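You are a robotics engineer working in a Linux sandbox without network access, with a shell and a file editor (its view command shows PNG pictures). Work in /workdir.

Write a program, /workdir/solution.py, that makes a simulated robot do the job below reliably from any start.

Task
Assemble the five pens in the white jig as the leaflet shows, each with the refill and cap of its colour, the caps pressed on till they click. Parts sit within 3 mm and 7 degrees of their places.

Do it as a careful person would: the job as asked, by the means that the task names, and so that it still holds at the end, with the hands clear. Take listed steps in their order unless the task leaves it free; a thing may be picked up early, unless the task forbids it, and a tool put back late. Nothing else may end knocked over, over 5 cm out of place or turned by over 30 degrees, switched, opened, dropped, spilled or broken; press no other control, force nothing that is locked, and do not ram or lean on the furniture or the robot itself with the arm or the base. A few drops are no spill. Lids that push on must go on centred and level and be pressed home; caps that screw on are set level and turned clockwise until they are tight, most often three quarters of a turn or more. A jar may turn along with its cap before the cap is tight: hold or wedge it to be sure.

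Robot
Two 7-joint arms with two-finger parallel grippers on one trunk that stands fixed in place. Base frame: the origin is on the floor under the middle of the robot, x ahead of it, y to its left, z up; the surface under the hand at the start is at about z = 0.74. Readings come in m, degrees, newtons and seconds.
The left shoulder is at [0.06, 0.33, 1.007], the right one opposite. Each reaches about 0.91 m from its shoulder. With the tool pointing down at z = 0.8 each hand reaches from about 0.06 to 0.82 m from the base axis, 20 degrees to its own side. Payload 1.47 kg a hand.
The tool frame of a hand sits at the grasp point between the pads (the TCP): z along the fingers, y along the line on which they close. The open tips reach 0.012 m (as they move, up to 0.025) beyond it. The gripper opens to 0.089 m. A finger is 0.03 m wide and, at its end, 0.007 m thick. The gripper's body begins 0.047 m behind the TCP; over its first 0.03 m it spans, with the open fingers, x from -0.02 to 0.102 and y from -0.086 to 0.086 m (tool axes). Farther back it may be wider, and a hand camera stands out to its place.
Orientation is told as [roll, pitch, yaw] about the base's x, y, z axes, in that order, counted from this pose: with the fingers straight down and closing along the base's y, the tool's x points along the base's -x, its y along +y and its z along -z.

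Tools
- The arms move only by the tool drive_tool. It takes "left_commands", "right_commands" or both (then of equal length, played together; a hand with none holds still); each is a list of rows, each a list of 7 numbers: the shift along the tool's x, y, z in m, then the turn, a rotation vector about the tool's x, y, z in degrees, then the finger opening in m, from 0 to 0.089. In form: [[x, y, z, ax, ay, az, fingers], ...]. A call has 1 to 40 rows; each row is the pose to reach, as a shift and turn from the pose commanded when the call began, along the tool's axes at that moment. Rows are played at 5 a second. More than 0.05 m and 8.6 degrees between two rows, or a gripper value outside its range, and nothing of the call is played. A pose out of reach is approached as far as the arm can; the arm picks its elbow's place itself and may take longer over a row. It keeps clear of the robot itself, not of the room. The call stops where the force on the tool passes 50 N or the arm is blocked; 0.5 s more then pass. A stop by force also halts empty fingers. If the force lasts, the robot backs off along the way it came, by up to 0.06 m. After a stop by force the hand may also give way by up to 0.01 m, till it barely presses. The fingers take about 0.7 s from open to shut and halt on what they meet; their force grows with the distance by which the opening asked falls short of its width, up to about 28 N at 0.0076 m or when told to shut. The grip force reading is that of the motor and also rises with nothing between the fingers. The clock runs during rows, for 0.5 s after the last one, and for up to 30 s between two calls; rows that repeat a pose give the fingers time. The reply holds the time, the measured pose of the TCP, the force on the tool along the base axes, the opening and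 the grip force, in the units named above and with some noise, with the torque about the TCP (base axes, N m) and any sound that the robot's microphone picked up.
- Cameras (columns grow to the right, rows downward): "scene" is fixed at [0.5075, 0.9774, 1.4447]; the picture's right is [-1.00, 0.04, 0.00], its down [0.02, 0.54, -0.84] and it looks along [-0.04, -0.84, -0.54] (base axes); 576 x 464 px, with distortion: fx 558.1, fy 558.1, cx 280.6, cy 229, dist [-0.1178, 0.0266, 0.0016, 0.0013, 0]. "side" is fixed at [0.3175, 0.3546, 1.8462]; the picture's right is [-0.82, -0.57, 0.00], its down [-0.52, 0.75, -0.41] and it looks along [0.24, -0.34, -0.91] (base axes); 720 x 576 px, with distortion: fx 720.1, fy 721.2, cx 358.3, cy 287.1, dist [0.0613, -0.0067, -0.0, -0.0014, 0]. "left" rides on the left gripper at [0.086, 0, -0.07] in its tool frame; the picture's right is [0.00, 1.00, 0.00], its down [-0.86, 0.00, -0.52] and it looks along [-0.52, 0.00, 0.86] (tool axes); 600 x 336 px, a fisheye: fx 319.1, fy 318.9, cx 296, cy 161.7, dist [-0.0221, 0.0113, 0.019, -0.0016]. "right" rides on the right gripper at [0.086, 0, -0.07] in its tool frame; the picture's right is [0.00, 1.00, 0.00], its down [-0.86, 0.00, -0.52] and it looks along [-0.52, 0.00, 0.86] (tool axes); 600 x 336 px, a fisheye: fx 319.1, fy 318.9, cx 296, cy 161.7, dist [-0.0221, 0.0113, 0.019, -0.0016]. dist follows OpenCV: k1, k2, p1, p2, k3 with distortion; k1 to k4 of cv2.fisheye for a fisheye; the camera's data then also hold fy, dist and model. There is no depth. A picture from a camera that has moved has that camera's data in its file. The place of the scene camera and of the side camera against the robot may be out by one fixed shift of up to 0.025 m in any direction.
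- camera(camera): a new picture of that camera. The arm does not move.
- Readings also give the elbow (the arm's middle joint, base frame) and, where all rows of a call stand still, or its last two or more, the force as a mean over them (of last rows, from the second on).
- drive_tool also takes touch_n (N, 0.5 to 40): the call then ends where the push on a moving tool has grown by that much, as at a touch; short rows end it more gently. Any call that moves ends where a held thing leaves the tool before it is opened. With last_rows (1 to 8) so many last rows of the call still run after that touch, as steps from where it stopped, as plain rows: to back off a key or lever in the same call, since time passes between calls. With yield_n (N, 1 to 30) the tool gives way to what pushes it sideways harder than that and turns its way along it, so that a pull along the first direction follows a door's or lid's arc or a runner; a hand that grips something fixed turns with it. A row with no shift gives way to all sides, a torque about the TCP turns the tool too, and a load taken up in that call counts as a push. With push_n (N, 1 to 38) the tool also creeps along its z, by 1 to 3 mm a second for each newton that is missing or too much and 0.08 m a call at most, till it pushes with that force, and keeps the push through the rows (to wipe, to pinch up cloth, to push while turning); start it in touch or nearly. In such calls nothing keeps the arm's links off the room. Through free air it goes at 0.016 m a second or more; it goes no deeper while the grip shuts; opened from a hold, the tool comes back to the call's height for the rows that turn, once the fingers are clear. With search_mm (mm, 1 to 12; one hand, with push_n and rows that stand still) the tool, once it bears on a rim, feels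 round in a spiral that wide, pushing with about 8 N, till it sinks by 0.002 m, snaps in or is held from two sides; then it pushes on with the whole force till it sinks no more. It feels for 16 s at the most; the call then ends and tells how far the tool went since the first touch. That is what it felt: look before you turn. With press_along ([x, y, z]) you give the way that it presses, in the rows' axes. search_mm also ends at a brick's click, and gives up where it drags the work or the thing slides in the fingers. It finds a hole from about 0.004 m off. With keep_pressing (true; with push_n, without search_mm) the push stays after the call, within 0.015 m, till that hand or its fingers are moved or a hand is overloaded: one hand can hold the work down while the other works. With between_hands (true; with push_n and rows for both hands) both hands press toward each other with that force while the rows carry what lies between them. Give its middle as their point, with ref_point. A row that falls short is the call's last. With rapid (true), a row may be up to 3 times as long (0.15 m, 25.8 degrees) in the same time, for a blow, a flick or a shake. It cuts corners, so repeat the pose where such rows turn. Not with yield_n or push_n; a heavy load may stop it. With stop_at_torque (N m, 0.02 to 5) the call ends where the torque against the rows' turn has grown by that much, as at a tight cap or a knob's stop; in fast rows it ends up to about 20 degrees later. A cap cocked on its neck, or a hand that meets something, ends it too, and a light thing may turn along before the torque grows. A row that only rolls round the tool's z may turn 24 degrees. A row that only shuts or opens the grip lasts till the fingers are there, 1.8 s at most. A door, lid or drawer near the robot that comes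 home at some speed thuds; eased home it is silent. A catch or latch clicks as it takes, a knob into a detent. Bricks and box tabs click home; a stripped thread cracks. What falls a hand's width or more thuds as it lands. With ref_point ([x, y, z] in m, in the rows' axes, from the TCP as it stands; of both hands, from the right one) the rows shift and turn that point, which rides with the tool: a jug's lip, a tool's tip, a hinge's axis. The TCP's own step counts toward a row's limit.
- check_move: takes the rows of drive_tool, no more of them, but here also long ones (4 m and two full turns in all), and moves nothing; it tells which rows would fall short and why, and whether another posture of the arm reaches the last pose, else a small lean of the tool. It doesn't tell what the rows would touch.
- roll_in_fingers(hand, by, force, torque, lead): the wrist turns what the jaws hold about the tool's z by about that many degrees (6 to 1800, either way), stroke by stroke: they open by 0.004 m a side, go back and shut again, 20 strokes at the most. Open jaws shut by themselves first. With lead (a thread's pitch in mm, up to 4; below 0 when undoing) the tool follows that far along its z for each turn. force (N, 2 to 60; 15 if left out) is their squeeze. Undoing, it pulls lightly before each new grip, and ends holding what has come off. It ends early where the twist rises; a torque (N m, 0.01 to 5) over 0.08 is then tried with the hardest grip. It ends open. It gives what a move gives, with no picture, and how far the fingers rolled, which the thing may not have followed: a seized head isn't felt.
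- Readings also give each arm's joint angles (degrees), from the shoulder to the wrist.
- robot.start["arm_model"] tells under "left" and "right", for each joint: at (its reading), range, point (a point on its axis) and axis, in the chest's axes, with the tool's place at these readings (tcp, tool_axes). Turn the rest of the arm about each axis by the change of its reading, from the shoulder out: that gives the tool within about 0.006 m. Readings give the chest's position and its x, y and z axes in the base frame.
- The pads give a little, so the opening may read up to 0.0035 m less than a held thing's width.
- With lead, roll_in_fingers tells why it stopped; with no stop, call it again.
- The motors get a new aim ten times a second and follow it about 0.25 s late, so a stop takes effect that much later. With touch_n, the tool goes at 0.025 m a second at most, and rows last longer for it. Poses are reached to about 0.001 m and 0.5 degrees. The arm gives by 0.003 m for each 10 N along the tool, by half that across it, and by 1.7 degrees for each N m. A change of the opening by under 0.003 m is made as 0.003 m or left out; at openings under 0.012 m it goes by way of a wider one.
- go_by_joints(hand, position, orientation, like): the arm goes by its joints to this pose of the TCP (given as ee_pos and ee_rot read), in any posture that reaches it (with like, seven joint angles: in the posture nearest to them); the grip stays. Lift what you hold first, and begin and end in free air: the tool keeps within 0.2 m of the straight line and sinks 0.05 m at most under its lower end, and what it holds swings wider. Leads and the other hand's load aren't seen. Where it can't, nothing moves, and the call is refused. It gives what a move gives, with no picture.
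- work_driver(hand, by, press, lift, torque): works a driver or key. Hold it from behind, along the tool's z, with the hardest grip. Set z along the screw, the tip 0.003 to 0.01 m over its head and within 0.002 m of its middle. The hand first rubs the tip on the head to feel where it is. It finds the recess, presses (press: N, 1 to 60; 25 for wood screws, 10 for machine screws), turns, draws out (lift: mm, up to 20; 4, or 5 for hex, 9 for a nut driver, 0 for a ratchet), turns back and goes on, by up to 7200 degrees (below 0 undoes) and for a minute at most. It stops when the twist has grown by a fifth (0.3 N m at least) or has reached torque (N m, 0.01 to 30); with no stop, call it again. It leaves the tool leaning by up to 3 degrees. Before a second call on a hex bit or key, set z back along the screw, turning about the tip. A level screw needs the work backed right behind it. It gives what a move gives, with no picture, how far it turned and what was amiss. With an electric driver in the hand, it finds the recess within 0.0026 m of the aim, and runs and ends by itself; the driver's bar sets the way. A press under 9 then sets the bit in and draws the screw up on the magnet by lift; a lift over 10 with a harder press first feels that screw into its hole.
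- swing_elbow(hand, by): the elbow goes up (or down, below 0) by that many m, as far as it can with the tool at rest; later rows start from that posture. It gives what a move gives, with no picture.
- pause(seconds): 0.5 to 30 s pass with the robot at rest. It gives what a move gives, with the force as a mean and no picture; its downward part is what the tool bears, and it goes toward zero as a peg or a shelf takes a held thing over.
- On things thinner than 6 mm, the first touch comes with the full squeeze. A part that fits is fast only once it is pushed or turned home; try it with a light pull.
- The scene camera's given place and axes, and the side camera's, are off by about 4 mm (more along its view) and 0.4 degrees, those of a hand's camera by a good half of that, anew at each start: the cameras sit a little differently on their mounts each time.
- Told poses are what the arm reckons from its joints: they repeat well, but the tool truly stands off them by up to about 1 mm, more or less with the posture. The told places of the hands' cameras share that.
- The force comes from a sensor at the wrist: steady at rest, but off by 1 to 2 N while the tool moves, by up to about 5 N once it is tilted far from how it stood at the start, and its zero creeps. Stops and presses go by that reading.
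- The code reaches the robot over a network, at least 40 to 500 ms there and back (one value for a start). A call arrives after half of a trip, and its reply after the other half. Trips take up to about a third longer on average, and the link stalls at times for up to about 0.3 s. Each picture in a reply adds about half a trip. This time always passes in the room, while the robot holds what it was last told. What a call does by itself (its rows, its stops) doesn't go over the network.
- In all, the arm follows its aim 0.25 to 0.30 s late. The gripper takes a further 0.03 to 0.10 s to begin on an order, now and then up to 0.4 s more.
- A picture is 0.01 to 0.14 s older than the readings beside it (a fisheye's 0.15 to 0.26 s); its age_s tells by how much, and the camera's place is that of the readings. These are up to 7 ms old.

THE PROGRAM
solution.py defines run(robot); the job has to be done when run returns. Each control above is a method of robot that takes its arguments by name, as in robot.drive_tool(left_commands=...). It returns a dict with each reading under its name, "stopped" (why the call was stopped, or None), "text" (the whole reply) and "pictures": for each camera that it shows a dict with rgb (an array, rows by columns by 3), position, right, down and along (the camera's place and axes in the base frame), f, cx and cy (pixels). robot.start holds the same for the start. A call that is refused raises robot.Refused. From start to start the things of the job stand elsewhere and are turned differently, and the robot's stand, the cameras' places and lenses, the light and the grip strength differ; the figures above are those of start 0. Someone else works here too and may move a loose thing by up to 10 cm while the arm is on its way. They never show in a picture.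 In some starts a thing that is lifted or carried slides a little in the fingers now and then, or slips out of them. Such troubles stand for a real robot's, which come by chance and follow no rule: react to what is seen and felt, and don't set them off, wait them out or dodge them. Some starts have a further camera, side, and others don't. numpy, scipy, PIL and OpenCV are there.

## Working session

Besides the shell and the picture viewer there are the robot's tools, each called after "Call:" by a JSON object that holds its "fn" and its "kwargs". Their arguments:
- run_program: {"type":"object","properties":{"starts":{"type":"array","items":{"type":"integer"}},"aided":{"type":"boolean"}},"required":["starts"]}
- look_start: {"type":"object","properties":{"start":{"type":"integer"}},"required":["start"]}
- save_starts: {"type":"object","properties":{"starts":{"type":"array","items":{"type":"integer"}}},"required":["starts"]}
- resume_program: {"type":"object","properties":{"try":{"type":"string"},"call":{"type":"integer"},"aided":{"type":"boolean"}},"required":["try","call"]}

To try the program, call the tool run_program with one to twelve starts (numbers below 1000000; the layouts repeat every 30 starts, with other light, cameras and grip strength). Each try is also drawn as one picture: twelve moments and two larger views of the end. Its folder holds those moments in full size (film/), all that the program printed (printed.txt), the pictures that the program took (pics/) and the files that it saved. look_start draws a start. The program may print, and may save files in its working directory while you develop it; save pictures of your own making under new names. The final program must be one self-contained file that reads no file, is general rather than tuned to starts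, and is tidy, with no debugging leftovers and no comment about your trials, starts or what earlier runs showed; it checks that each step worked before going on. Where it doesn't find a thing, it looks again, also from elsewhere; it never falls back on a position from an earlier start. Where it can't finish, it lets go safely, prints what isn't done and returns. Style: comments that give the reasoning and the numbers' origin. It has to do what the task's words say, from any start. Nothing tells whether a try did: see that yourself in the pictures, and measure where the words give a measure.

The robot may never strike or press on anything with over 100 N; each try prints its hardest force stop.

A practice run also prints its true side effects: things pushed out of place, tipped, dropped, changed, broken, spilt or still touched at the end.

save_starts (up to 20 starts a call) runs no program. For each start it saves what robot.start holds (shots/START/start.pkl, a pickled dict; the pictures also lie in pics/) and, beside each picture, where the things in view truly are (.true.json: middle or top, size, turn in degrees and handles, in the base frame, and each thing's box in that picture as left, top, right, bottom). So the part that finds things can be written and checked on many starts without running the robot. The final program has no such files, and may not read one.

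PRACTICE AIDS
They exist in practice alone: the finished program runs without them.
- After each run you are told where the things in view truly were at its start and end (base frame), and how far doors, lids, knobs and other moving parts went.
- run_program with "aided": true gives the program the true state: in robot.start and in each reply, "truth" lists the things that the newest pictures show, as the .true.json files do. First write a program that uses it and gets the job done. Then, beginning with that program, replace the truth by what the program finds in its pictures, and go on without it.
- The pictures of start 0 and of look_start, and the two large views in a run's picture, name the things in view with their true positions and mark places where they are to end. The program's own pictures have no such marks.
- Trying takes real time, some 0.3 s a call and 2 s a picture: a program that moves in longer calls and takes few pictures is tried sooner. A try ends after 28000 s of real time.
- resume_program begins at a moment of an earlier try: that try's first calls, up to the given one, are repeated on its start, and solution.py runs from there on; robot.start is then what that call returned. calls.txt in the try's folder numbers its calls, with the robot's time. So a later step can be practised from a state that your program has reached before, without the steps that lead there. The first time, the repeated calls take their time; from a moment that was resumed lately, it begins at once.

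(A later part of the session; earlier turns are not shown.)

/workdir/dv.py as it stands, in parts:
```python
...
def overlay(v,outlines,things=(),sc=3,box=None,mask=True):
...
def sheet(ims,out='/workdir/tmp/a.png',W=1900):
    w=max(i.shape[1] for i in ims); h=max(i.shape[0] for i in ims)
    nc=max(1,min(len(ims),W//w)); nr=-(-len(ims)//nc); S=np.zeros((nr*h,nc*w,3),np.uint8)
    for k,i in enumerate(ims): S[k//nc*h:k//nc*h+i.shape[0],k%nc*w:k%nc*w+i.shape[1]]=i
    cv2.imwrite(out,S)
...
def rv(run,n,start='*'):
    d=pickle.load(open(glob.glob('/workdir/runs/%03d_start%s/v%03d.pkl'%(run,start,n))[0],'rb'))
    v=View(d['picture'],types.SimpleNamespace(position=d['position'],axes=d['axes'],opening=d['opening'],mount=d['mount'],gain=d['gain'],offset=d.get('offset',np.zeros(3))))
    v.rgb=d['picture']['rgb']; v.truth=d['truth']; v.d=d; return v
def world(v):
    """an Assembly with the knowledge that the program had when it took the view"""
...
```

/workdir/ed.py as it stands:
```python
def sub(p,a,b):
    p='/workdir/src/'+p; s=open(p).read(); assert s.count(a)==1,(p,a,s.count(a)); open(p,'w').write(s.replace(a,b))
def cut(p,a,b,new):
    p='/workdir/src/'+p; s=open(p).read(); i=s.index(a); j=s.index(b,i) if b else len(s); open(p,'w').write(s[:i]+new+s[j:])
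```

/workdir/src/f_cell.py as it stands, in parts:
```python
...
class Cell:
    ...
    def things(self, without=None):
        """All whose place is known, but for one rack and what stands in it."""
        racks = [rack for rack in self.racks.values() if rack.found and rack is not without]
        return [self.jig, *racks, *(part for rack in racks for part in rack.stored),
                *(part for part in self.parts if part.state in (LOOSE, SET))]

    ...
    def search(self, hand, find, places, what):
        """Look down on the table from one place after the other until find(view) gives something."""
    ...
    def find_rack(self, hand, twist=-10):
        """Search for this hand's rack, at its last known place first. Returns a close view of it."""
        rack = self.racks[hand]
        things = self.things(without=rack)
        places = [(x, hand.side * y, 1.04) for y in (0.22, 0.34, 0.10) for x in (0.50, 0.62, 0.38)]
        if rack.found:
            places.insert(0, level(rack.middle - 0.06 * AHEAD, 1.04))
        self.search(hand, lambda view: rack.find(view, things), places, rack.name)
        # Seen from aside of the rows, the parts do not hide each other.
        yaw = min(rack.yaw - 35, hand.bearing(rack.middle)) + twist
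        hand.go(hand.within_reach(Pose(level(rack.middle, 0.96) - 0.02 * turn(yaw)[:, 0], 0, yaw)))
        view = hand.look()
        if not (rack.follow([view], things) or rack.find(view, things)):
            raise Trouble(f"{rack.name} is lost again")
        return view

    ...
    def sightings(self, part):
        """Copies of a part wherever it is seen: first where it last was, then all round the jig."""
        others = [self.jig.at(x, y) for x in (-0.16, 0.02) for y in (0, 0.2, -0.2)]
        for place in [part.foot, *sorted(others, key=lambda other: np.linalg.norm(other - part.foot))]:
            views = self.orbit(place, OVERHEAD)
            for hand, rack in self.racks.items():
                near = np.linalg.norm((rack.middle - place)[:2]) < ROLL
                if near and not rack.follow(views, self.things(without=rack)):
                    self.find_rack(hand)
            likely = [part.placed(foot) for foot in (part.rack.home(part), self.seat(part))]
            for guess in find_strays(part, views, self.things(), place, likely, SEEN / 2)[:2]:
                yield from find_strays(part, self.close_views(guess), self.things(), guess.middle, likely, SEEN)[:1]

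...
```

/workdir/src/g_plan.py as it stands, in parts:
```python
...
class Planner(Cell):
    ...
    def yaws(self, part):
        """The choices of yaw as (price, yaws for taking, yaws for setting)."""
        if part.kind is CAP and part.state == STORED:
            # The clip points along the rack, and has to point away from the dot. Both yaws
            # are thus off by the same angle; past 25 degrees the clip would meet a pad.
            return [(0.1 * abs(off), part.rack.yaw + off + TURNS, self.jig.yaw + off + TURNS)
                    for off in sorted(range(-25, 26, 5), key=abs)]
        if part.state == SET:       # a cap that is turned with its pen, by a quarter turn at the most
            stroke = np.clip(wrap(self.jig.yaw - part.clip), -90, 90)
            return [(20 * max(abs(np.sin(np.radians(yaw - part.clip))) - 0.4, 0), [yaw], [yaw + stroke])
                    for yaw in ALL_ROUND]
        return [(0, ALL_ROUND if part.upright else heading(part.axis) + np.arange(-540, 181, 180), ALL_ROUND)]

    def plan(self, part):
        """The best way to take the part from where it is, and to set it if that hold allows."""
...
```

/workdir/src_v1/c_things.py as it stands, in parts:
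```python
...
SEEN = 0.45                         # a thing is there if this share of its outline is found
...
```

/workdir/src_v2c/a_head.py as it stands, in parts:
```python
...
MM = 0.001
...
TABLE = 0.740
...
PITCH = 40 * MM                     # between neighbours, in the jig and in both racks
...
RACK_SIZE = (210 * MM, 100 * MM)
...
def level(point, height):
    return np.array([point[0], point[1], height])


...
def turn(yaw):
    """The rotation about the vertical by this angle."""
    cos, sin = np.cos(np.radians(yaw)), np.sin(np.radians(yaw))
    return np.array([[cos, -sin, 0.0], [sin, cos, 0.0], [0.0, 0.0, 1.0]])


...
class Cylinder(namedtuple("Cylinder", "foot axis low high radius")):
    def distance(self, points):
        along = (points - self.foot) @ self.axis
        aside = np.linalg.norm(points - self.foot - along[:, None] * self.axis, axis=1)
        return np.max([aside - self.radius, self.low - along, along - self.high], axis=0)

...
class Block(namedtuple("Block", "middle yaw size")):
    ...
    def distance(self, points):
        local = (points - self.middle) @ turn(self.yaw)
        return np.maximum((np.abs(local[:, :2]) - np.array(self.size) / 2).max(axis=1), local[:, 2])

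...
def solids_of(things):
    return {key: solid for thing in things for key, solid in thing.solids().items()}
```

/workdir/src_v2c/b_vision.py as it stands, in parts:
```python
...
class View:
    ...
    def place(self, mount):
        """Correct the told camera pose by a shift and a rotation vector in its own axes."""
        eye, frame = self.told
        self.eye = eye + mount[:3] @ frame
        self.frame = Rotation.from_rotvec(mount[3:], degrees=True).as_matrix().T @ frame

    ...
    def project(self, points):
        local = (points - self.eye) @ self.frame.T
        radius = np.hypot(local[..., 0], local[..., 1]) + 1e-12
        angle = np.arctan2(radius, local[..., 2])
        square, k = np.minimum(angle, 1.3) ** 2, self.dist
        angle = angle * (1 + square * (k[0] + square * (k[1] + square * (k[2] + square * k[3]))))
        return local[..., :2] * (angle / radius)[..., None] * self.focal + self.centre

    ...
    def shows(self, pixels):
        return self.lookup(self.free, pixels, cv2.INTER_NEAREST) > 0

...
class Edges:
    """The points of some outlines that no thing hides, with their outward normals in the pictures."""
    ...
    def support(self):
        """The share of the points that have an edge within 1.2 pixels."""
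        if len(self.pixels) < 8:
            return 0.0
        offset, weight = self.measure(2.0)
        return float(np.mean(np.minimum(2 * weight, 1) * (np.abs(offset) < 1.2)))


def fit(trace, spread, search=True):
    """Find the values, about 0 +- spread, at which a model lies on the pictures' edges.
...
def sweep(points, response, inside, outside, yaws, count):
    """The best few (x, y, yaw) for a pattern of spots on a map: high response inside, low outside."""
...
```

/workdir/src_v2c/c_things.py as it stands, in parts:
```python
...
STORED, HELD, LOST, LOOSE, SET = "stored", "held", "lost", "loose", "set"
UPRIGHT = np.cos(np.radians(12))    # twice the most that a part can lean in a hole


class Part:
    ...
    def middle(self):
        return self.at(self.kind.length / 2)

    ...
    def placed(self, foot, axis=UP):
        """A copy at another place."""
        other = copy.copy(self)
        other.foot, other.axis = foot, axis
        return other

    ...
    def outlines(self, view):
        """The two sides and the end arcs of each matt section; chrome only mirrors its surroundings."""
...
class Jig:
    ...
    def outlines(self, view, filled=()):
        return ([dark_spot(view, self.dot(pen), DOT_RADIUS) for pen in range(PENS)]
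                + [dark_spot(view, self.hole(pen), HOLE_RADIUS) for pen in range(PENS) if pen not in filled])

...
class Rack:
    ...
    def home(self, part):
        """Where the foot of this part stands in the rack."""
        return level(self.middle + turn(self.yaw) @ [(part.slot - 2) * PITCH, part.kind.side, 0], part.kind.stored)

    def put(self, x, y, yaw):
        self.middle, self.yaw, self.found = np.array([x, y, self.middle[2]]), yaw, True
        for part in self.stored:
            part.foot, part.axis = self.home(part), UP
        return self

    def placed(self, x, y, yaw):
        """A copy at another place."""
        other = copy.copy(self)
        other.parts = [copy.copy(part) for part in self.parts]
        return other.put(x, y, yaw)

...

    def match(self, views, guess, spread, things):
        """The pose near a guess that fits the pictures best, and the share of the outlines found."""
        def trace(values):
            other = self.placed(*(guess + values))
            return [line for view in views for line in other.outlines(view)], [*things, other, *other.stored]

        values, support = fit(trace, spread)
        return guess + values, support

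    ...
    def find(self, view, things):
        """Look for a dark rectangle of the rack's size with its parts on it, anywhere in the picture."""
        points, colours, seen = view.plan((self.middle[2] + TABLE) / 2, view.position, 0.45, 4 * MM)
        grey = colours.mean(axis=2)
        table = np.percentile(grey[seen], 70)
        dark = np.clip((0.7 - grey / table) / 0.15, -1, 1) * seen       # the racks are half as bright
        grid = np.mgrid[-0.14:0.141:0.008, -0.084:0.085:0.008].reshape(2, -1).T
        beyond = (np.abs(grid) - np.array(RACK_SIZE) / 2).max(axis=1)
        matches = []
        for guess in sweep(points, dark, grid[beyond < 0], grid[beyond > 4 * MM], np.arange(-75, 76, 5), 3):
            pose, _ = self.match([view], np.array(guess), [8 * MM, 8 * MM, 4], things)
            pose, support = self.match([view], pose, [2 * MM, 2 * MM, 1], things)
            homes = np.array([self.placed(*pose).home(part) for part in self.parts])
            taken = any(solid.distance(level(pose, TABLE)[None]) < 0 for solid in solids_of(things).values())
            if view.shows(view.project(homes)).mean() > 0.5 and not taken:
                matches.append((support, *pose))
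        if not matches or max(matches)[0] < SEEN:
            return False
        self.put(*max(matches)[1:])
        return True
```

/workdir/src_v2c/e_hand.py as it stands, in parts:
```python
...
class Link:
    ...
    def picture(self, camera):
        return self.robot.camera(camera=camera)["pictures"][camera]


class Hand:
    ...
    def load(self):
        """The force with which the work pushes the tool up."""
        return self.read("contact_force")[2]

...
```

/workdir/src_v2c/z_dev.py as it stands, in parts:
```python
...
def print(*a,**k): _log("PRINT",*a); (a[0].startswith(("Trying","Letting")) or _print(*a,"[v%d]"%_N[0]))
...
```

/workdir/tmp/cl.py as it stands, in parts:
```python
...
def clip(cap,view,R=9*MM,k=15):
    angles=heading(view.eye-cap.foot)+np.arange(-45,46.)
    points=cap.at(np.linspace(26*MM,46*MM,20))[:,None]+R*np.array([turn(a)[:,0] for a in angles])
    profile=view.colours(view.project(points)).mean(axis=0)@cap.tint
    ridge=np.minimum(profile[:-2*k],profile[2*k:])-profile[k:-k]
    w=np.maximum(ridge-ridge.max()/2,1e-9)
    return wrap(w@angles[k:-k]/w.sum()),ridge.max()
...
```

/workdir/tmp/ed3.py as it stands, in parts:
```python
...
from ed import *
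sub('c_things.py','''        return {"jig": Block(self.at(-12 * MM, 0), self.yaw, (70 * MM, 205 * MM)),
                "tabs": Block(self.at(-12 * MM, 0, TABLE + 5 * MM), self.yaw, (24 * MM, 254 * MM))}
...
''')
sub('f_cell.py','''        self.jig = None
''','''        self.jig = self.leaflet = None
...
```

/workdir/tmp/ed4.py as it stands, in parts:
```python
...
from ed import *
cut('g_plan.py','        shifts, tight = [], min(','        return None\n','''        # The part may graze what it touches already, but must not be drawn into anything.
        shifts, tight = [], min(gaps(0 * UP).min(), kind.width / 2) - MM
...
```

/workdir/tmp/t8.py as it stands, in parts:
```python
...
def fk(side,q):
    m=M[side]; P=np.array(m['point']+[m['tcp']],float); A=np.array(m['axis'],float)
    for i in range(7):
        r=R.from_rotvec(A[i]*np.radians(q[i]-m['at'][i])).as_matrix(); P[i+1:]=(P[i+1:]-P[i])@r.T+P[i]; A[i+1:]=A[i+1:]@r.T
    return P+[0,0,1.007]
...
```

```bash
cd /workdir; cat > tmp/r32.py <<'E'
import sys; sys.path.insert(0,'/workdir')
from dv import *
ims=[]
true=np.array([0.6285,0.2318,-15.7])
for n in (17,18,19):
    v=rv(26,n,32); c=world(v); r=c.racks[c.left]; things=c.things(without=r)
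    for name,g in (('true',true),('off',np.array([0.6671,0.2215,-15.65]))):
        p,s=r.match([v],g,[2*MM,2*MM,1],things); o=r.placed(*p)
        print(n,name,p,s, [round(Edges([l],[*things,o,*o.stored]).support(),2) for l in o.outlines(v)[:4]], [len(Edges([l],[*things,o,*o.stored]).pixels) for l in o.outlines(v)[:4]])
        if name=='true': ims.append(overlay(v,o.outlines(v),[*things,o,*o.stored],sc=2))
    points, colours, seen = v.plan((r.middle[2] + TABLE) / 2, v.position, 0.45, 4 * MM)
    grey = colours.mean(axis=2)
    table = np.percentile(grey[seen], 70)
    dark = np.clip((0.7 - grey / table) / 0.15, -1, 1) * seen
    grid = np.mgrid[-0.14:0.141:0.008, -0.084:0.085:0.008].reshape(2, -1).T
    beyond = (np.abs(grid) - np.array(RACK_SIZE) / 2).max(axis=1)
    print(table,list(sweep(points, dark, grid[beyond < 0], grid[beyond > 4 * MM], np.arange(-75, 76, 5), 3)))
    im=cv2.resize(np.uint8((dark+1)*127)[::-1,::-1],None,fx=3,fy=3); ims.append(np.dstack([im]*3))
sheet(ims,W=2400)
E
python3 tmp/r32.py
```

```text
17 true [  0.62897426   0.23224683 -15.47656377] 0.8023529419230189 [0.98, 1.0, 1.0, 0.33] [23, 30, 30, 30]
17 off [  0.66669974   0.22162556 -15.627411  ] 0.5426686737664099 [0.0, 0.87, 0.0, 0.37] [21, 30, 30, 30]
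140.50139 [(np.float64(0.4943511565371567), np.float64(-0.10579196379068437), np.int64(-40)), (np.float64(0.4703511565371567), np.float64(-0.08579196379068435), np.int64(-40)), (np.float64(0.6223511565371569), np.float64(0.4982080362093162), np.int64(0))]
18 true [  0.62890169   0.2321617  -15.5656519 ] 0.7923289041760782 [0.96, 1.0, 0.0, 0.46] [23, 26, 0, 27]
18 off [  0.66706371   0.221515   -15.64913109] 0.5283630346757563 [0.0, 0.84, 0.0, 0.41] [23, 30, 30, 30]
119.140915 [(np.float64(0.5060511565371566), np.float64(-0.10949196379068438), np.int64(-40)), (np.float64(0.6500511565371567), np.float64(0.22250803620931592), np.int64(-15)), (np.float64(0.6380511565371567), np.float64(0.1945080362093159), np.int64(5))]
19 true [  0.62890276   0.23221963 -15.58667257] 0.7769642584717752 [0.96, 0.95, 1.0, 0.82] [23, 21, 12, 24]
19 off [  0.66730974   0.22150487 -15.65940744] 0.515810731223609 [0.0, 0.8, 0.0, 0.65] [21, 27, 23, 24]
113.66766 [(np.float64(0.6393511565371566), np.float64(0.22000803620931592), np.int64(-15)), (np.float64(0.5033511565371565), np.float64(-0.09999196379068437), np.int64(-40)), (np.float64(0.6513511565371566), np.float64(0.1920080362093159), np.int64(10))]
```

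View /workdir/tmp/a.png

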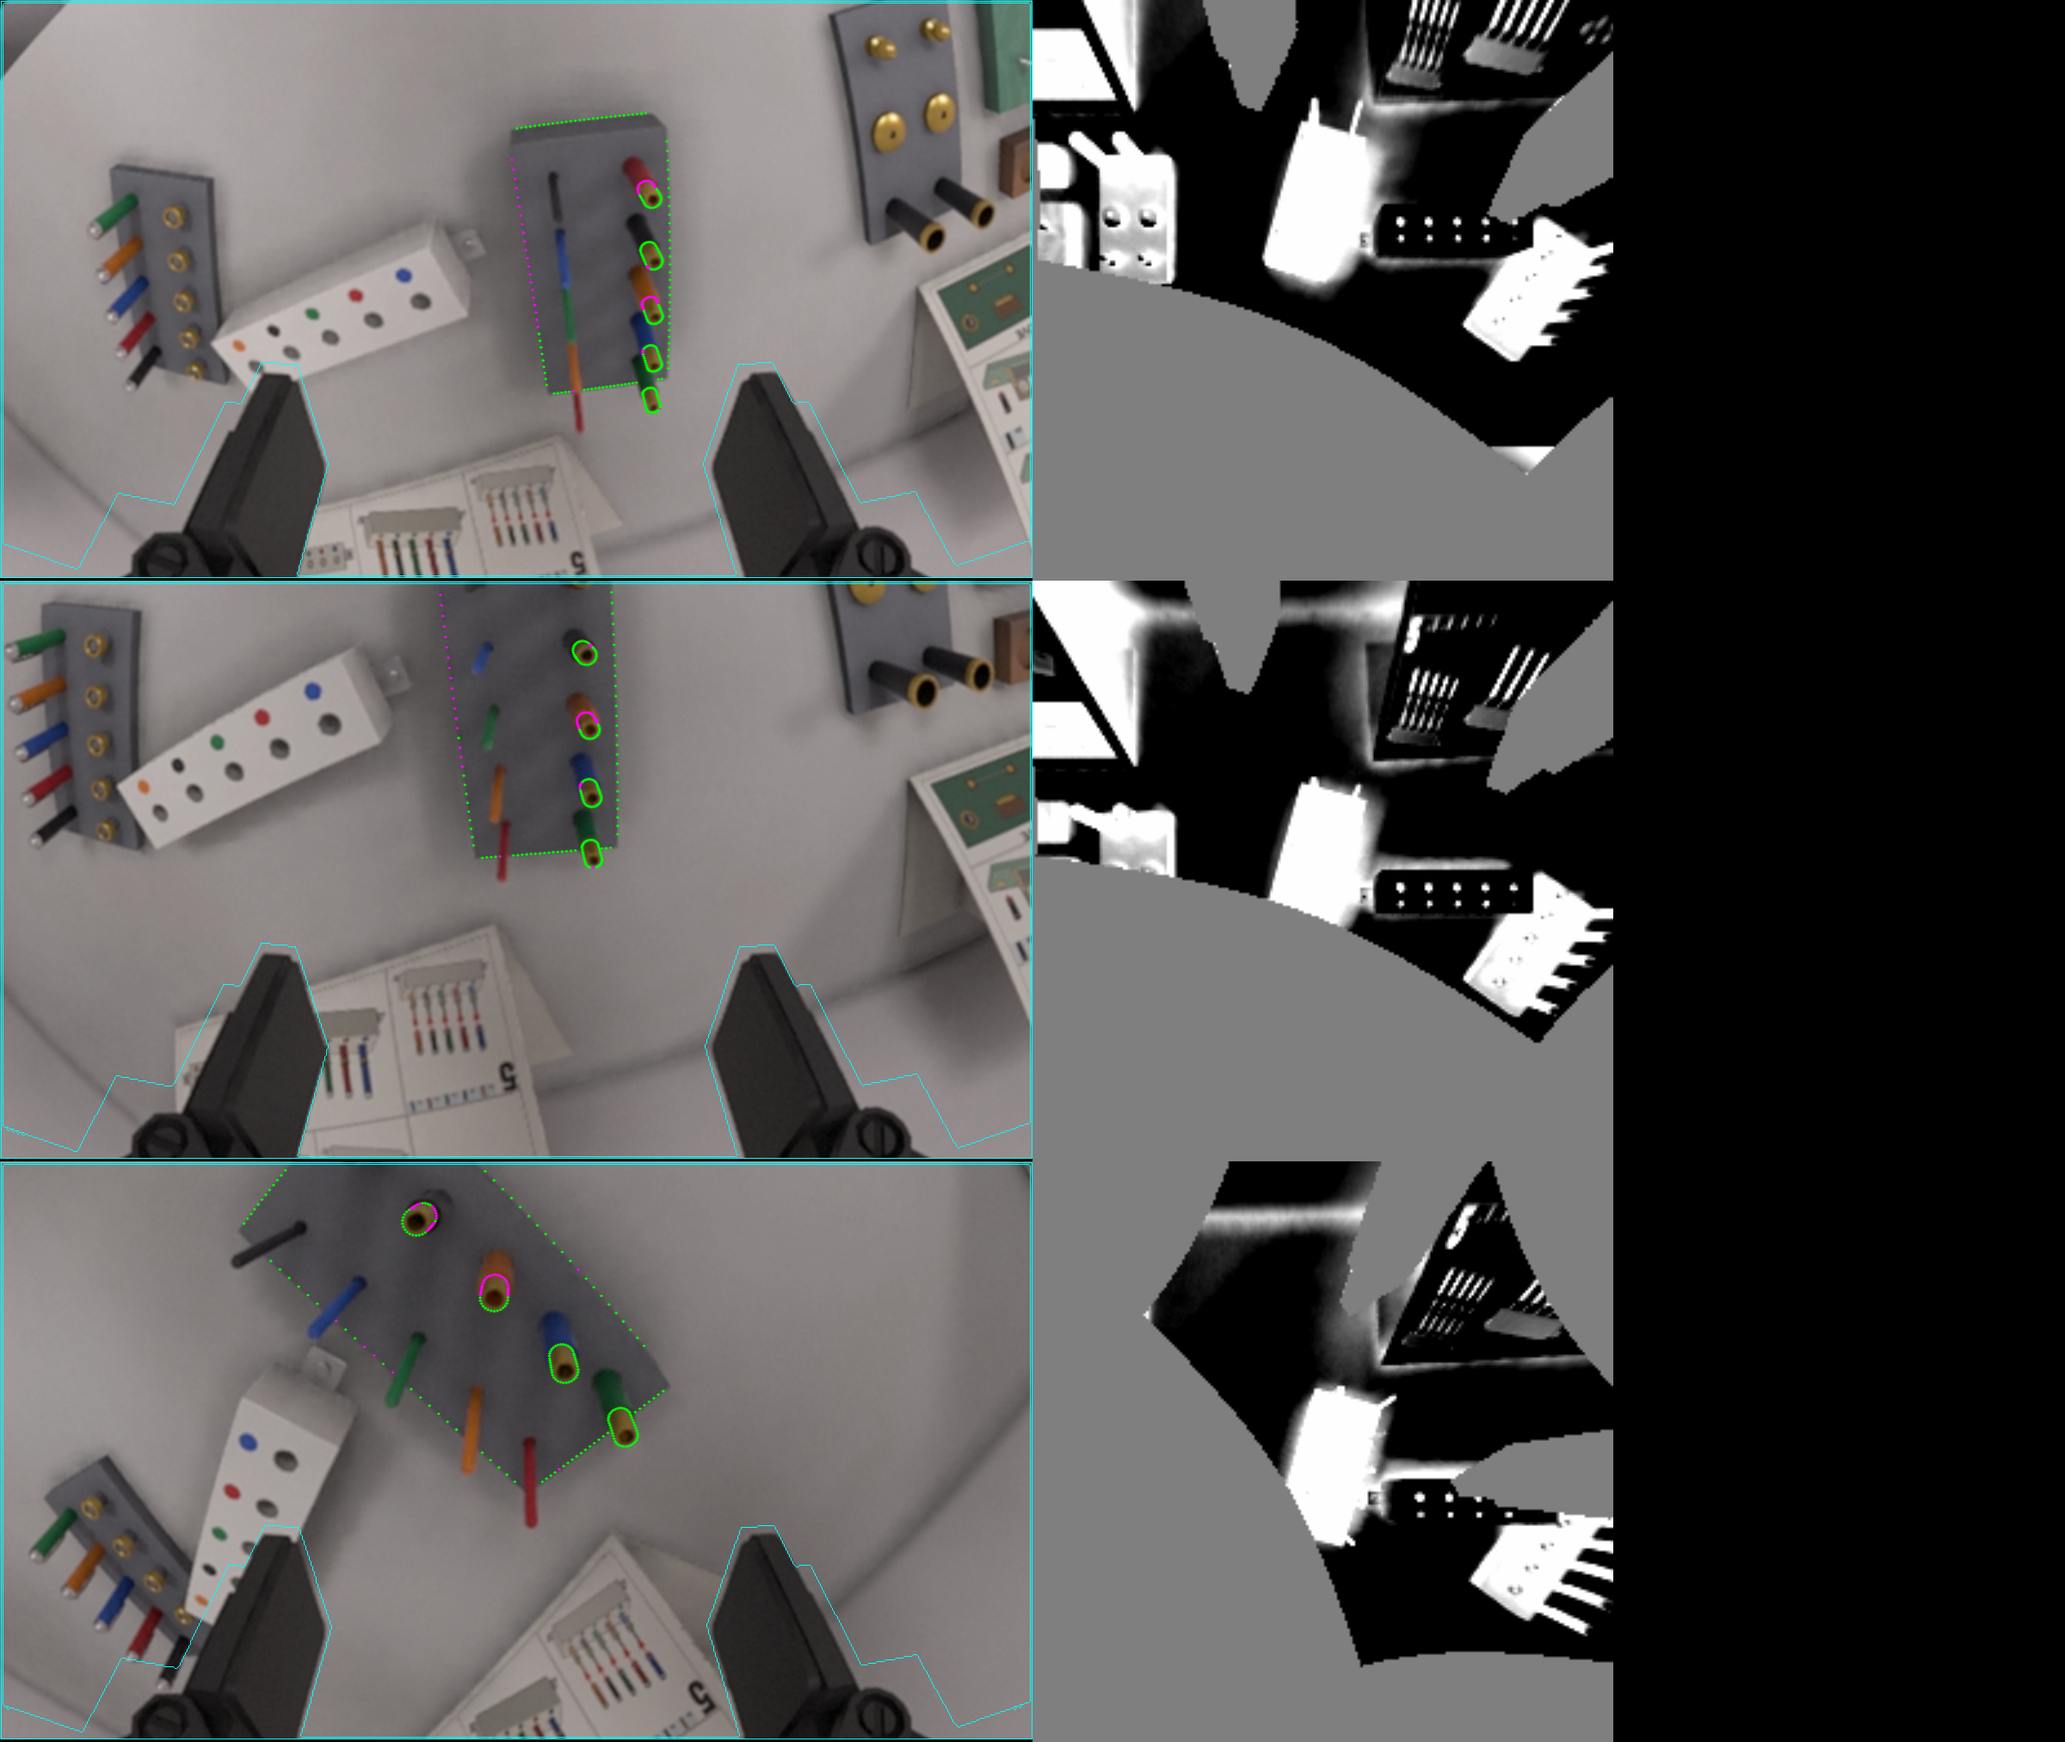

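```bash
cd /workdir; cat tmp/t8.py; grep -E "^ *(46[7-9]|4[7-9][0-9]|50[0-9])\..*J \[" runs/026_start32/log.txt | cut -c1-170
```

```text
import pickle,glob,re,numpy as np,sys
from scipy.spatial.transform import Rotation as R
S=pickle.load(open('/workdir/shots/18/start.pkl','rb')); M=S['arm_model']
def fk(side,q):
    m=M[side]; P=np.array(m['point']+[m['tcp']],float); A=np.array(m['axis'],float)
    for i in range(7):
        r=R.from_rotvec(A[i]*np.radians(q[i]-m['at'][i])).as_matrix(); P[i+1:]=(P[i+1:]-P[i])@r.T+P[i]; A[i+1:]=A[i+1:]@r.T
    return P+[0,0,1.007]
if __name__=='__main__':
    np.set_printoptions(suppress=True,precision=3,linewidth=200)
    print(fk('right',[42,-46,-37,131,-26,90,-126])); print(fk('right',[0,-34,-10,132,-5,82,-149]))
    for d in sorted(glob.glob('/workdir/runs/02[0-9]_start*/log.txt')):
        out={'left':[],'right':[]}; side=None; pend=[]
        for l in open(d):
            m=re.search(r'^ *([\d.]+) .*? \[([-\d., ]+)\] \[.*J \[(.*?)\]',l)
            if m:
                q=np.array(m[3].split(),float); p=np.array(m[2].split(','),float)
                s=min(('left','right'),key=lambda s:np.linalg.norm(fk(s,q)[-1]-p)); P=fk(s,q); out[s].append((np.abs(P[3:6,1]).max(),P[3,2],P[3,0],float(m[1])))
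        print(d[14:27],*[(s,np.array(max(o)).round(2).tolist(),'n>.52: %d'%sum(x[0]>0.52 for x in o)) for s,o in out.items() if o])
 467.2      . go 0 {} [0.3604, 0.3998, 1.0599] [0.1, 0.1, -12.1] F [-0.3, 0.3, 0.0] op 0.0889 J [-23 -34   7 132   4  82 150]  
 469.6      . go 0 {} [0.4999, -0.151, 1.0598] [-0.1, -0.1, -2.7] F [-0.3, -0.4, 0.2] op 0.0889 J [  34   -1  -11  103    0   78 -155]  
 472.5      . dr 7 {} [0.6093, -0.1679, 0.9797] [-0.1, 0.0, -3.6] F [-0.3, -0.2, 0.1] op 0.0889 J [  30   20  -17   89    6   71 -164]  
 476.7      . dr 16 {} [0.6095, -0.169, 0.9806] [-0.1, 0.3, -93.5] F [0.1, 0.2, 0.0] op 0.0889 J [ 40  22 -29  89  11  72 -77]  
 480.9      . dr 16 {} [0.6089, -0.1684, 0.98] [0.0, 0.1, 176.3] F [-0.1, -0.1, 0.2] op 0.0889 J [ 50  24 -42  89  17  73   9]  
 485.0      . dr 15 {} [0.6094, -0.1685, 0.9802] [-0.1, 0.0, 86.5] F [-0.1, 0.0, 0.2] op 0.0889 J [ 61  31 -59  88  27  76  93]  
 495.1      . dr 8 {} [0.4291, -0.1686, 0.9802] [0.3, 0.2, 93.3] F [-0.1, -0.4, 0.1] op 0.0889 J [ 87 -25 -56 127 -22  69 129]  
 499.2      . dr 16 {} [0.4294, -0.17, 0.9802] [-0.2, 0.0, -176.8] F [-0.1, -0.1, 0.1] op 0.0889 J [104 -42 -65 126 -38  77  52]  
 503.4      . dr 16 {} [0.4292, -0.1699, 0.9796] [-0.1, 0.0, -86.6] F [-0.1, -0.3, 0.2] op 0.0889 J [116 -60 -65 124 -52  91 -27]  
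 507.5      . dr 16 {} [0.429, -0.1694, 0.9804] [-0.2, -0.2, 3.5] F [-0.1, 0.1, 0.2] op 0.0889 J [ 124  -76  -62  122  -62  105 -109]  
```

```bash
cd /workdir; cat > tmp/t9.py <<'E'
import sys; sys.path.insert(0,'/workdir/tmp')
from t8 import *
np.set_printoptions(suppress=True,precision=3,linewidth=200)
for q in ([122,-73,-58,120,-59,106,-111],[124,-76,-62,122,-62,105,-109],[116,-60,-65,124,-52,91,-27],[109,-60,-52,118,-47,97,-114],[89,-46,-42,119,-32,90,-124],[76,-43,-36,120,-27,88,-128],[64.9,-28.1,-25.5,118.4,-11.7,87.4,-137.4]):
    P=fk('right',q); print(P[1:6].round(3).tolist())
for d in sorted(glob.glob('/workdir/runs/026_start*/log.txt')):
    out={'left':[],'right':[]}
    for l in open(d):
        m=re.search(r'^ *([\d.]+) .*? \[([-\d., ]+)\] \[.*J \[(.*?)\]',l)
        if m:
            q=np.array(m[3].split(),float); p=np.array(m[2].split(','),float)
            s=min(('left','right'),key=lambda s:np.linalg.norm(fk(s,q)[-1]-p)); P=fk(s,q); out[s].append((np.abs(P[3:6,1]).max(),P[3,2],P[3,0],float(m[1])))
    print(d[14:27],*[(s,np.array(max(o)).round(2).tolist(),'n>.5: %d'%sum(x[0]>0.5 for x in o),'of',len(o), 'minz %.2f'%min(x[1] for x in o)) for s,o in out.items() if o])
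E
python3 tmp/t9.py; python3 - <<'E'
import pickle
S=pickle.load(open('/workdir/shots/18/start.pkl','rb')); print(S['arm_model']['right']); print(S.keys())
E
grep -n "blocked" runs/0[12]*_start*/log.txt | cut -c1-60 | awk -F: '{print $1}' | uniq -c
```

```text
[[0.06, -0.33, 1.007], [0.209, -0.568, 1.093], [0.242, -0.537, 1.119], [0.403, -0.258, 1.259], [0.403, -0.258, 1.259]]
[[0.06, -0.33, 1.007], [0.219, -0.566, 1.078], [0.254, -0.535, 1.102], [0.413, -0.247, 1.225], [0.413, -0.247, 1.225]]
[[0.06, -0.33, 1.007], [0.171, -0.558, 1.153], [0.209, -0.527, 1.173], [0.397, -0.236, 1.229], [0.397, -0.236, 1.229]]
[[0.06, -0.33, 1.007], [0.143, -0.57, 1.153], [0.177, -0.541, 1.181], [0.369, -0.28, 1.316], [0.369, -0.28, 1.316]]
[[0.06, -0.33, 1.007], [0.056, -0.541, 1.21], [0.092, -0.514, 1.239], [0.322, -0.274, 1.351], [0.322, -0.274, 1.351]]
[[0.06, -0.33, 1.007], [0.012, -0.524, 1.221], [0.049, -0.501, 1.25], [0.306, -0.287, 1.359], [0.306, -0.287, 1.359]]
[[0.06, -0.33, 1.007], [0.001, -0.455, 1.265], [0.04, -0.427, 1.288], [0.305, -0.204, 1.348], [0.305, -0.204, 1.348]]
026_start18/l ('left', [0.38, 1.28, -0.05, 6.6], 'n>.5: 0', 'of', 419, 'minz 1.13') ('right', [0.39, 1.28, -0.06, 959.6], 'n>.5: 0', 'of', 367, 'minz 1.14')
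026_start26/l ('left', [0.38, 1.28, -0.05, 801.5], 'n>.5: 0', 'of', 175, 'minz 1.09') ('right', [0.39, 1.28, -0.06, 1747.7], 'n>.5: 0', 'of', 419, 'minz 1.06')
026_start30/l ('left', [0.38, 1.28, -0.05, 1302.6], 'n>.5: 0', 'of', 169, 'minz 1.15') ('right', [0.39, 1.28, -0.06, 1351.9], 'n>.5: 0', 'of', 348, 'minz 1.13')
026_start31/l ('left', [0.44, 1.21, 0.25, 256.9], 'n>.5: 0', 'of', 249, 'minz 1.14') ('right', [0.42, 1.02, 0.34, 593.9], 'n>.5: 0', 'of', 223, 'minz 1.02')
026_start32/l ('left', [0.53, 1.22, 0.12, 345.0], 'n>.5: 2', 'of', 277, 'minz 1.13') ('right', [0.54, 1.18, 0.18, 529.1], 'n>.5: 29', 'of', 220, 'minz 1.10')
026_start33/l ('left', [0.38, 1.28, -0.05, 1080.5], 'n>.5: 0', 'of', 149, 'minz 1.16') ('right', [0.41, 1.29, 0.02, 785.9], 'n>.5: 0', 'of', 277, 'minz 1.18')
026_start34/l ('left', [0.38, 1.28, -0.05, 626.4], 'n>.5: 0', 'of', 142, 'minz 1.08') ('right', [0.39, 1.28, -0.06, 1352.3], 'n>.5: 0', 'of', 298, 'minz 1.09')
026_start48/l ('left', [0.38, 1.28, -0.05, 1695.0], 'n>.5: 0', 'of', 337, 'minz 1.14') ('right', [0.39, 1.28, -0.07, 1121.7], 'n>.5: 0', 'of', 243, 'minz 1.19')
{'at': [43.58, -13.67, -5.17, 110.27, -1.23, 83.46, -141.36], 'range': [[-175.0, 175.0], [-116.0, 118.0], [-175.0, 175.0], [-3.0, 181.0], [-175.0, 175.0], [-95.0, 178.0], [-175.0, 175.0]], 'point': [[0.06, -0.33, 0.0], [0.06, -0.33, 0.0], [0.0098, -0.3778, 0.2847], [0.0499, -0.3462, 0.2971], [0.3234, -0.1291, 0.3344], [0.3234, -0.1291, 0.3344], [0.3826, -0.0817, 0.2372]], 'axis': [[0.0, 0.0, 1.0], [-0.6894, 0.7244, 0.0], [-0.1713, -0.163, 0.9717], [-0.6232, 0.7818, 0.0213], [0.7752, 0.621, -0.1158], [-0.6252, 0.7804, 0.0], [-0.0016, -0.0012, -1.0]], 'slides': [False, False, False, False, False, False, False], 'tcp': [0.3824, -0.0819, 0.0874], 'tool_axes': [[-1.0, -0.0011, 0.0016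], [-0.0011, 1.0, -0.0012], [-0.0016, -0.0012, -1.0]]}
dict_keys(['stopped', 'text', 'time_s', 'left_ee_pos', 'left_ee_rot', 'left_contact_force', 'left_moment', 'left_opening', 'left_gripper_force', 'left_joint angles', 'left_elbow', 'right_ee_pos', 'right_ee_rot', 'right_contact_force', 'right_moment', 'right_opening', 'right_gripper_force', 'right_joint angles', 'right_elbow', 'chest position', 'chest axes', 'pictures', 'arm_model'])
      4 runs/023_start18/log.txt
      1 runs/025_start48/log.txt
     78 runs/026_start32/log.txt
```

```bash
cd /workdir; grep -E "sight_cap|twist|true_up|plan the cap of pen 4" runs/026_start18/log.txt | cut -c1-200; grep -nE " 50[0-9]\.[0-9]" runs/026_start32/calls.txt | head -5 | cut -c1-200
```

```text
1633.1 plan the cap of pen 4 -> (4.378, right, Hold(foot [ 0.   0.  46.8] lean -0.0 side 0.0 st 37), 0.01, -27.48, 0.083)  (0.1s)
1725.0 sight_cap the cap of pen 1 -> None CLIP -19.8 off [ 2.  -0.1]true-est [1.9 0.2 0.5] tilt 0 yaw -108.0 (0.6s)
1748.3 twist the cap of pen 1 -> None  (0.5s)
1766.3 sight_cap the cap of pen 1 -> None CLIP 0.3 off [ 1.6 -0.3]true-est [2.3 0.4 0.5] tilt 0 yaw -89.0 (0.4s)
1781.6 twist the cap of pen 1 -> None  (0.5s)
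1789.1 sight_cap the cap of pen 1 -> None CLIP 0.3 off [0.3 0. ]true-est [2.6 0.2 0.5] tilt 1 yaw -89.0 (0.4s)
1789.1 true_up the cap of pen 1 -> True  (2.4s)
1796.6 sight_cap the cap of pen 2 -> None CLIP -2.5 off [1.2 0.3] (0.5s)
1796.6 true_up the cap of pen 2 -> True  (0.5s)
1804.2 sight_cap the cap of pen 3 -> None CLIP -1.3 off [ 0.7 -0.4] (0.5s)
1804.2 true_up the cap of pen 3 -> True  (0.5s)
1812.3 sight_cap the cap of pen 4 -> None CLIP -4.6 off [-2.  -1.6] (0.5s)
1812.3 plan the cap of pen 4 -> (7.553, left, Hold(foot [ 0.   0.  46.8] lean -0.0 side 0.0 st 37), 0.01, -55, -50.44)  (1.3s)
1828.6 twist the cap of pen 4 -> None  (1.5s)
1842.0 sight_cap the cap of pen 4 -> None CLIP -13.2 off [ 0.8 -0.3] (0.6s)
1842.0 plan the cap of pen 4 -> (7.986, left, Hold(foot [ 0.   0.  46.8] lean -0.0 side 0.0 st 37), 0.01, -60, -46.79)  (1.5s)
1858.7 twist the cap of pen 4 -> None  (1.7s)
1869.7 sight_cap the cap of pen 4 -> None CLIP -11.5 off [ 0.5 -0.1] (0.5s)
1869.7 plan the cap of pen 4 -> (7.838, left, Hold(foot [ 0.   0.  46.8] lean -0.0 side 0.0 st 37), 0.01, -60, -48.52)  (1.5s)
1886.1 twist the cap of pen 4 -> None  (1.7s)
1897.0 sight_cap the cap of pen 4 -> None CLIP -12.2 off [ 0.4 -0.2] (0.5s)
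1897.0 plan the cap of pen 4 -> (7.904, left, Hold(foot [ 0.   0.  46.8] lean -0.0 side 0.0 st 37), 0.01, -60, -47.77)  (1.5s)
1913.6 twist the cap of pen 4 -> None  (1.7s)
1924.8 sight_cap the cap of pen 4 -> None CLIP -11.5 off [ 0.2 -0.6] (0.5s)
1924.8 plan the cap of pen 4 -> (7.842, left, Hold(foot [ 0.   0.  46.8] lean -0.0 side 0.0 st 37), 0.01, -60, -48.46)  (1.4s)
1941.4 twist the cap of pen 4 -> None  (1.6s)
1955.2 sight_cap the cap of pen 4 -> None CLIP -11.6 off [ 0.6 -0.1] (0.6s)
1955.2 plan the cap of pen 4 -> (7.849, left, Hold(foot [ 0.   0.  46.8] lean -0.0 side 0.0 st 37), 0.01, -60, -48.4)  (1.4s)
1971.8 twist the cap of pen 4 -> None  (1.6s)
1982.8 sight_cap the cap of pen 4 -> None CLIP -10.4 off [0.5 0. ] (0.4s)
1982.8 plan the cap of pen 4 -> (7.739, left, Hold(foot [ 0.   0.  46.8] lean -0.0 side 0.0 st 37), 0.01, -60, -49.61)  (1.3s)
1999.1 twist the cap of pen 4 -> None  (1.5s)
2010.2 sight_cap the cap of pen 4 -> None CLIP -11.5 off [ 0.6 -0.3] (0.4s)
2010.2 plan the cap of pen 4 -> (7.842, left, Hold(foot [ 0.   0.  46.8] lean -0.0 side 0.0 st 37), 0.01, -60, -48.47)  (1.3s)
2026.8 twist the cap of pen 4 -> None  (1.5s)
2037.5 sight_cap the cap of pen 4 -> None CLIP -11.5 off [ 0.9 -0. ] (0.4s)
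2037.5 plan the cap of pen 4 -> (7.84, left, Hold(foot [ 0.   0.  46.8] lean -0.0 side 0.0 st 37), 0.01, -60, -48.51)  (1.3s)
2053.9 twist the cap of pen 4 -> None  (1.5s)
2064.8 sight_cap the cap of pen 4 -> None CLIP -8.2 off [ 0.7 -0.5] (0.4s)
2064.8 plan the cap of pen 4 -> (7.882, left, Hold(foot [ 0.   0.  46.8] lean -0.0 side 0.0 st 37), 0.01, -55, -46.83)  (1.3s)
2081.3 twist the cap of pen 4 -> None  (1.5s)
2092.2 sight_cap the cap of pen 4 -> None CLIP -5.4 off [ 0.7 -0.6] (0.4s)
2092.2 plan the cap of pen 4 -> (7.64, left, Hold(foot [ 0.   0.  46.8] lean -0.0 side 0.0 st 37), 0.01, -55, -49.58)  (1.2s)
2108.4 twist the cap of pen 4 -> None  (1.4s)
2121.8 sight_cap the cap of pen 4 -> None CLIP -14.0 off [ 0.7 -0.7] (0.6s)
2121.8 plan the cap of pen 4 -> (7.848, left, Hold(foot [ 0.   0.  46.8] lean -0.0 side 0.0 st 37), 0.01, -65, -51.03)  (1.3s)
2138.4 twist the cap of pen 4 -> None  (1.5s)
2152.0 sight_cap the cap of pen 4 -> None CLIP -14.1 off [ 0.5 -0. ] (0.6s)
2152.0 plan the cap of pen 4 -> (7.831, left, Hold(foot [ 0.   0.  46.8] lean -0.0 side 0.0 st 37), 0.01, -65, -50.94)  (1.4s)
2168.7 twist the cap of pen 4 -> None  (1.6s)
2182.3 sight_cap the cap of pen 4 -> None CLIP -12.9 off [ 1.2 -0.2] (0.6s)
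2182.3 plan the cap of pen 4 -> (7.965, left, Hold(foot [ 0.   0.  46.8] lean -0.0 side 0.0 st 37), 0.01, -60, -47.05)  (1.4s)
2198.9 twist the cap of pen 4 -> None  (1.6s)
2209.9 sight_cap the cap of pen 4 -> None CLIP -10.3 off [ 0.4 -0.3] (0.4s)
2209.9 plan the cap of pen 4 -> (7.732, left, Hold(foot [ 0.   0.  46.8] lean -0.0 side 0.0 st 37), 0.01, -60, -49.67)  (1.1s)
2226.1 twist the cap of pen 4 -> None  (1.2s)
2236.9 sight_cap the cap of pen 4 -> None CLIP -8.7 off [ 0.9 -0.6] (0.4s)
2236.9 plan the cap of pen 4 -> (7.808, left, Hold(foot [ 0.   0.  46.8] lean -0.0 side 0.0 st 37), 0.01, -60, -51.34)  (1.2s)
2253.3 twist the cap of pen 4 -> None  (1.4s)
2253.3 true_up the cap of pen 4 -> False  (32.4s)
2272.6 sight_cap the cap of pen 5 -> None CLIP 1.5 off [1.1 0.2] (0.3s)
2272.6 true_up the cap of pen 5 -> True  (0.3s)
216:216 503.4 s drive_tool
217:217 503.6 s camera
218:218 507.5 s drive_tool
219:219 507.7 s camera
```

```bash
cd /workdir; python3 - <<'E'
from ed import *
cut('c_things.py','''    def match(self, views, guess, spread, things):''','''        self.put(*max(matches)[1:])
''','''    def match(self, views, guess, spread, things, slots=(0,)):
        """The pose near a guess, or so many slots from it, that fits best, and the share of the outlines found."""
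        def near(start):
            def trace(values):
                other = self.placed(*(start + values))
                return [line for view in views for line in other.outlines(view)], [*things, other, *other.stored]

            values, support = fit(trace, [spread, spread, 0.5 * spread / MM])
            return start + values, support

        return max((near(guess + slot * PITCH * turn(guess[2])[:, 0]) for slot in slots), key=lambda pair: pair[1])

    def follow(self, views, things, slots=(0,)):
        """Check that the rack still stands where it was, and refine its place."""
        pose, support = self.match(views, self.pose, 2 * MM, things, slots)
        if support > SEEN:
            self.put(*pose)
        return support > SEEN

    def find(self, view, things):
        """Look for a dark rectangle of the rack's size with its parts on it, anywhere in the picture."""
        points, colours, seen = view.plan((self.middle[2] + TABLE) / 2, view.position, 0.45, 4 * MM)
        grey = colours.mean(axis=2)
        table = np.percentile(grey[seen], 70)
        dark = np.clip((0.7 - grey / table) / 0.15, -1, 1) * seen       # the racks are half as bright
        grid = np.mgrid[-0.14:0.141:0.008, -0.084:0.085:0.008].reshape(2, -1).T
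        beyond = (np.abs(grid) - np.array(RACK_SIZE) / 2).max(axis=1)
        best, share = None, SEEN
        # Shadows and other dark things mislead this sweep, so many of its guesses are tried.
        for guess in sweep(points, dark, grid[beyond < 0], grid[beyond > 4 * MM], np.arange(-75, 76, 5), 12):
            if any(solid.distance(level(guess, TABLE)[None]) < 0 for solid in solids_of(things).values()):
                continue
            pose, _ = self.match([view], np.array(guess), 8 * MM, things)
            pose, support = self.match([view], pose, 2 * MM, things, ANY_SLOT)
            homes = np.array([self.placed(*pose).home(part) for part in self.parts])
            if support > share and view.shows(view.project(homes)).mean() > 0.5:
                best, share = pose, support
            if share > 0.7:
                break
        if best is None:
            return False
        self.put(*best)
''')
sub('c_things.py','''UPRIGHT = np.cos(np.radians(12))    # twice the most that a part can lean in a hole
''','''UPRIGHT = np.cos(np.radians(12))    # twice the most that a part can lean in a hole
ANY_SLOT = (0, -1, 1)               # a rack that is taken to stand one slot off still fits with four parts in five
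''')
sub('f_cell.py','if not (rack.follow([view], things) or rack.find(view, things)):','if not (rack.follow([view], things, ANY_SLOT) or rack.find(view, things)):')
sub('f_cell.py','if near and not rack.follow(views, self.things(without=rack)):','if near and not rack.follow(views, self.things(without=rack), ANY_SLOT):')
sub('g_plan.py','[(20 * max(abs(np.sin(np.radians(yaw - part.clip))) - 0.4, 0)','[(200 * max(abs(np.sin(np.radians(yaw - part.clip))) - 0.4, 0)')
E
sed -n '/def find(self, view, things)/,/^# ----/p' src/c_things.py | tail -12; cat ed.py; cat tmp/reg.py | head -30; ls runs | tr '\n' ' '
```

```text
            homes = np.array([self.placed(*pose).home(part) for part in self.parts])
            if support > share and view.shows(view.project(homes)).mean() > 0.5:
                best, share = pose, support
            if share > 0.7:
                break
        if best is None:
            return False
        self.put(*best)
        self.put(*max(matches)[1:])
        return True


def sub(p,a,b):
    p='/workdir/src/'+p; s=open(p).read(); assert s.count(a)==1,(p,a,s.count(a)); open(p,'w').write(s.replace(a,b))
def cut(p,a,b,new):
    p='/workdir/src/'+p; s=open(p).read(); i=s.index(a); j=s.index(b,i) if b else len(s); open(p,'w').write(s[:i]+new+s[j:])
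import sys; sys.path.insert(0,'/workdir')
import os; os.environ['OMP_NUM_THREADS']=os.environ['OPENBLAS_NUM_THREADS']='1'
from dv import *
import re,multiprocessing as mp
cv2.setNumThreads(1)
def cases(runs):
  for run in runs:
    for d in sorted(glob.glob('/workdir/runs/%03d_start*'%run)):
        st=d.split('start')[1]; L=open(d+'/log.txt').read().split('\n'); pend=[]; seen=[]
        for l in L:
            m=re.search(r'strays (\d+) (.*)',l)
            if m:
                r=re.search(r'mid \[(.*?)\] ax \[(.*?)\]',m[2]); pend.append((int(m[1]),r and np.array(r[1].split(),float)))
            m=re.search(r'seek the (\w+) of pen (\d) -> (\w+) .*mid \[(.*?)\]',l)
            if m:
                mid=np.array(m[4].split(),float)
                if not any(np.linalg.norm(mid-x)<0.03 for x in seen):
                    for n,old in pend[:4]: yield run,st,n,m[1],int(m[2])-1,old,mid if m[3]=='True' else None
                seen.append(mid); pend=[]
def one(a):
    run,st,n,kn,pen,old,final=a; V=[rv(run,n+i,st) for i in range(4)]; c=world(V[0]); p=[p for p in c.parts if p.kind.name==kn and p.pen==pen][0]; p.state=LOST
    around=np.mean([v.position for v in V],axis=0); far=abs(around[2]-OVERHEAD)<0.005; O=level(c.jig.middle,TABLE)
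    r=find_strays(p,V,c.things(),around,[p.placed(f) for f in (p.rack.home(p),c.seat(p))],SEEN/2 if far else SEEN)
    T=[np.array(t['centre']) for v in V for t in v.truth if kn in t['name'] and 'centre' in t]
    K=[q.middle for q in c.things() if isinstance(q,Part) and q.kind is p.kind]
    T=[t for t in T if all(np.linalg.norm(t-k)>0.008 for k in K)]
    ref=T[0] if T and kn!='cap' else final
    f=lambda m:'-' if m is None else '?%s'%np.round((m-O)*1000).astype(int) if ref is None else 'ok' if np.linalg.norm(m-ref)<(0.012 if far else 0.004) else 'BAD%s'%np.round((m-O)*1000).astype(int)
    new=[f(s.middle) for s in r[:2]]
    return f(old),new,'%d:%s:%d %s%d %s ref %s d%s'%(run,st,n,kn,pen+1,'far' if far else 'near',None if ref is None else np.round((ref-O)*1000).astype(int),'' if ref is None else int(1000*np.linalg.norm((ref-around)[:2])))
003_start0 004_start0 005_start0 006_start0 007_start0 008_start0 009_start0 010_start0 011_start0 012_start0 013_start0 014_start0 014_start1 014_start7 015_start7 016_start0 016_start1 016_start13 016_start17 016_start2 016_start26 016_start28 016_start3 016_start4 016_start5 016_start6 016_start7 017_start2 017_start3 018_start1 018_start3 018_start4 018_start5 019_start0 019_start1 019_start2 019_start3 019_start4 019_start5 020_start10 020_start11 020_start12 020_start13 020_start6 020_start7 020_start8 020_start9 021_start11 021_start13 021_start2 021_start24 021_start7 021_start9 022_start11 022_start13 022_start2 022_start24 022_start7 022_start9 023_start14 023_start15 023_start16 023_start17 023_start18 023_start19 023_start20 023_start28 024_start18 025_start21 025_start22 025_start23 025_start25 025_start26 025_start27 025_start29 025_start48 026_start18 026_start26 026_start30 026_start31 026_start32 026_start33 026_start34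 026_start48 
```

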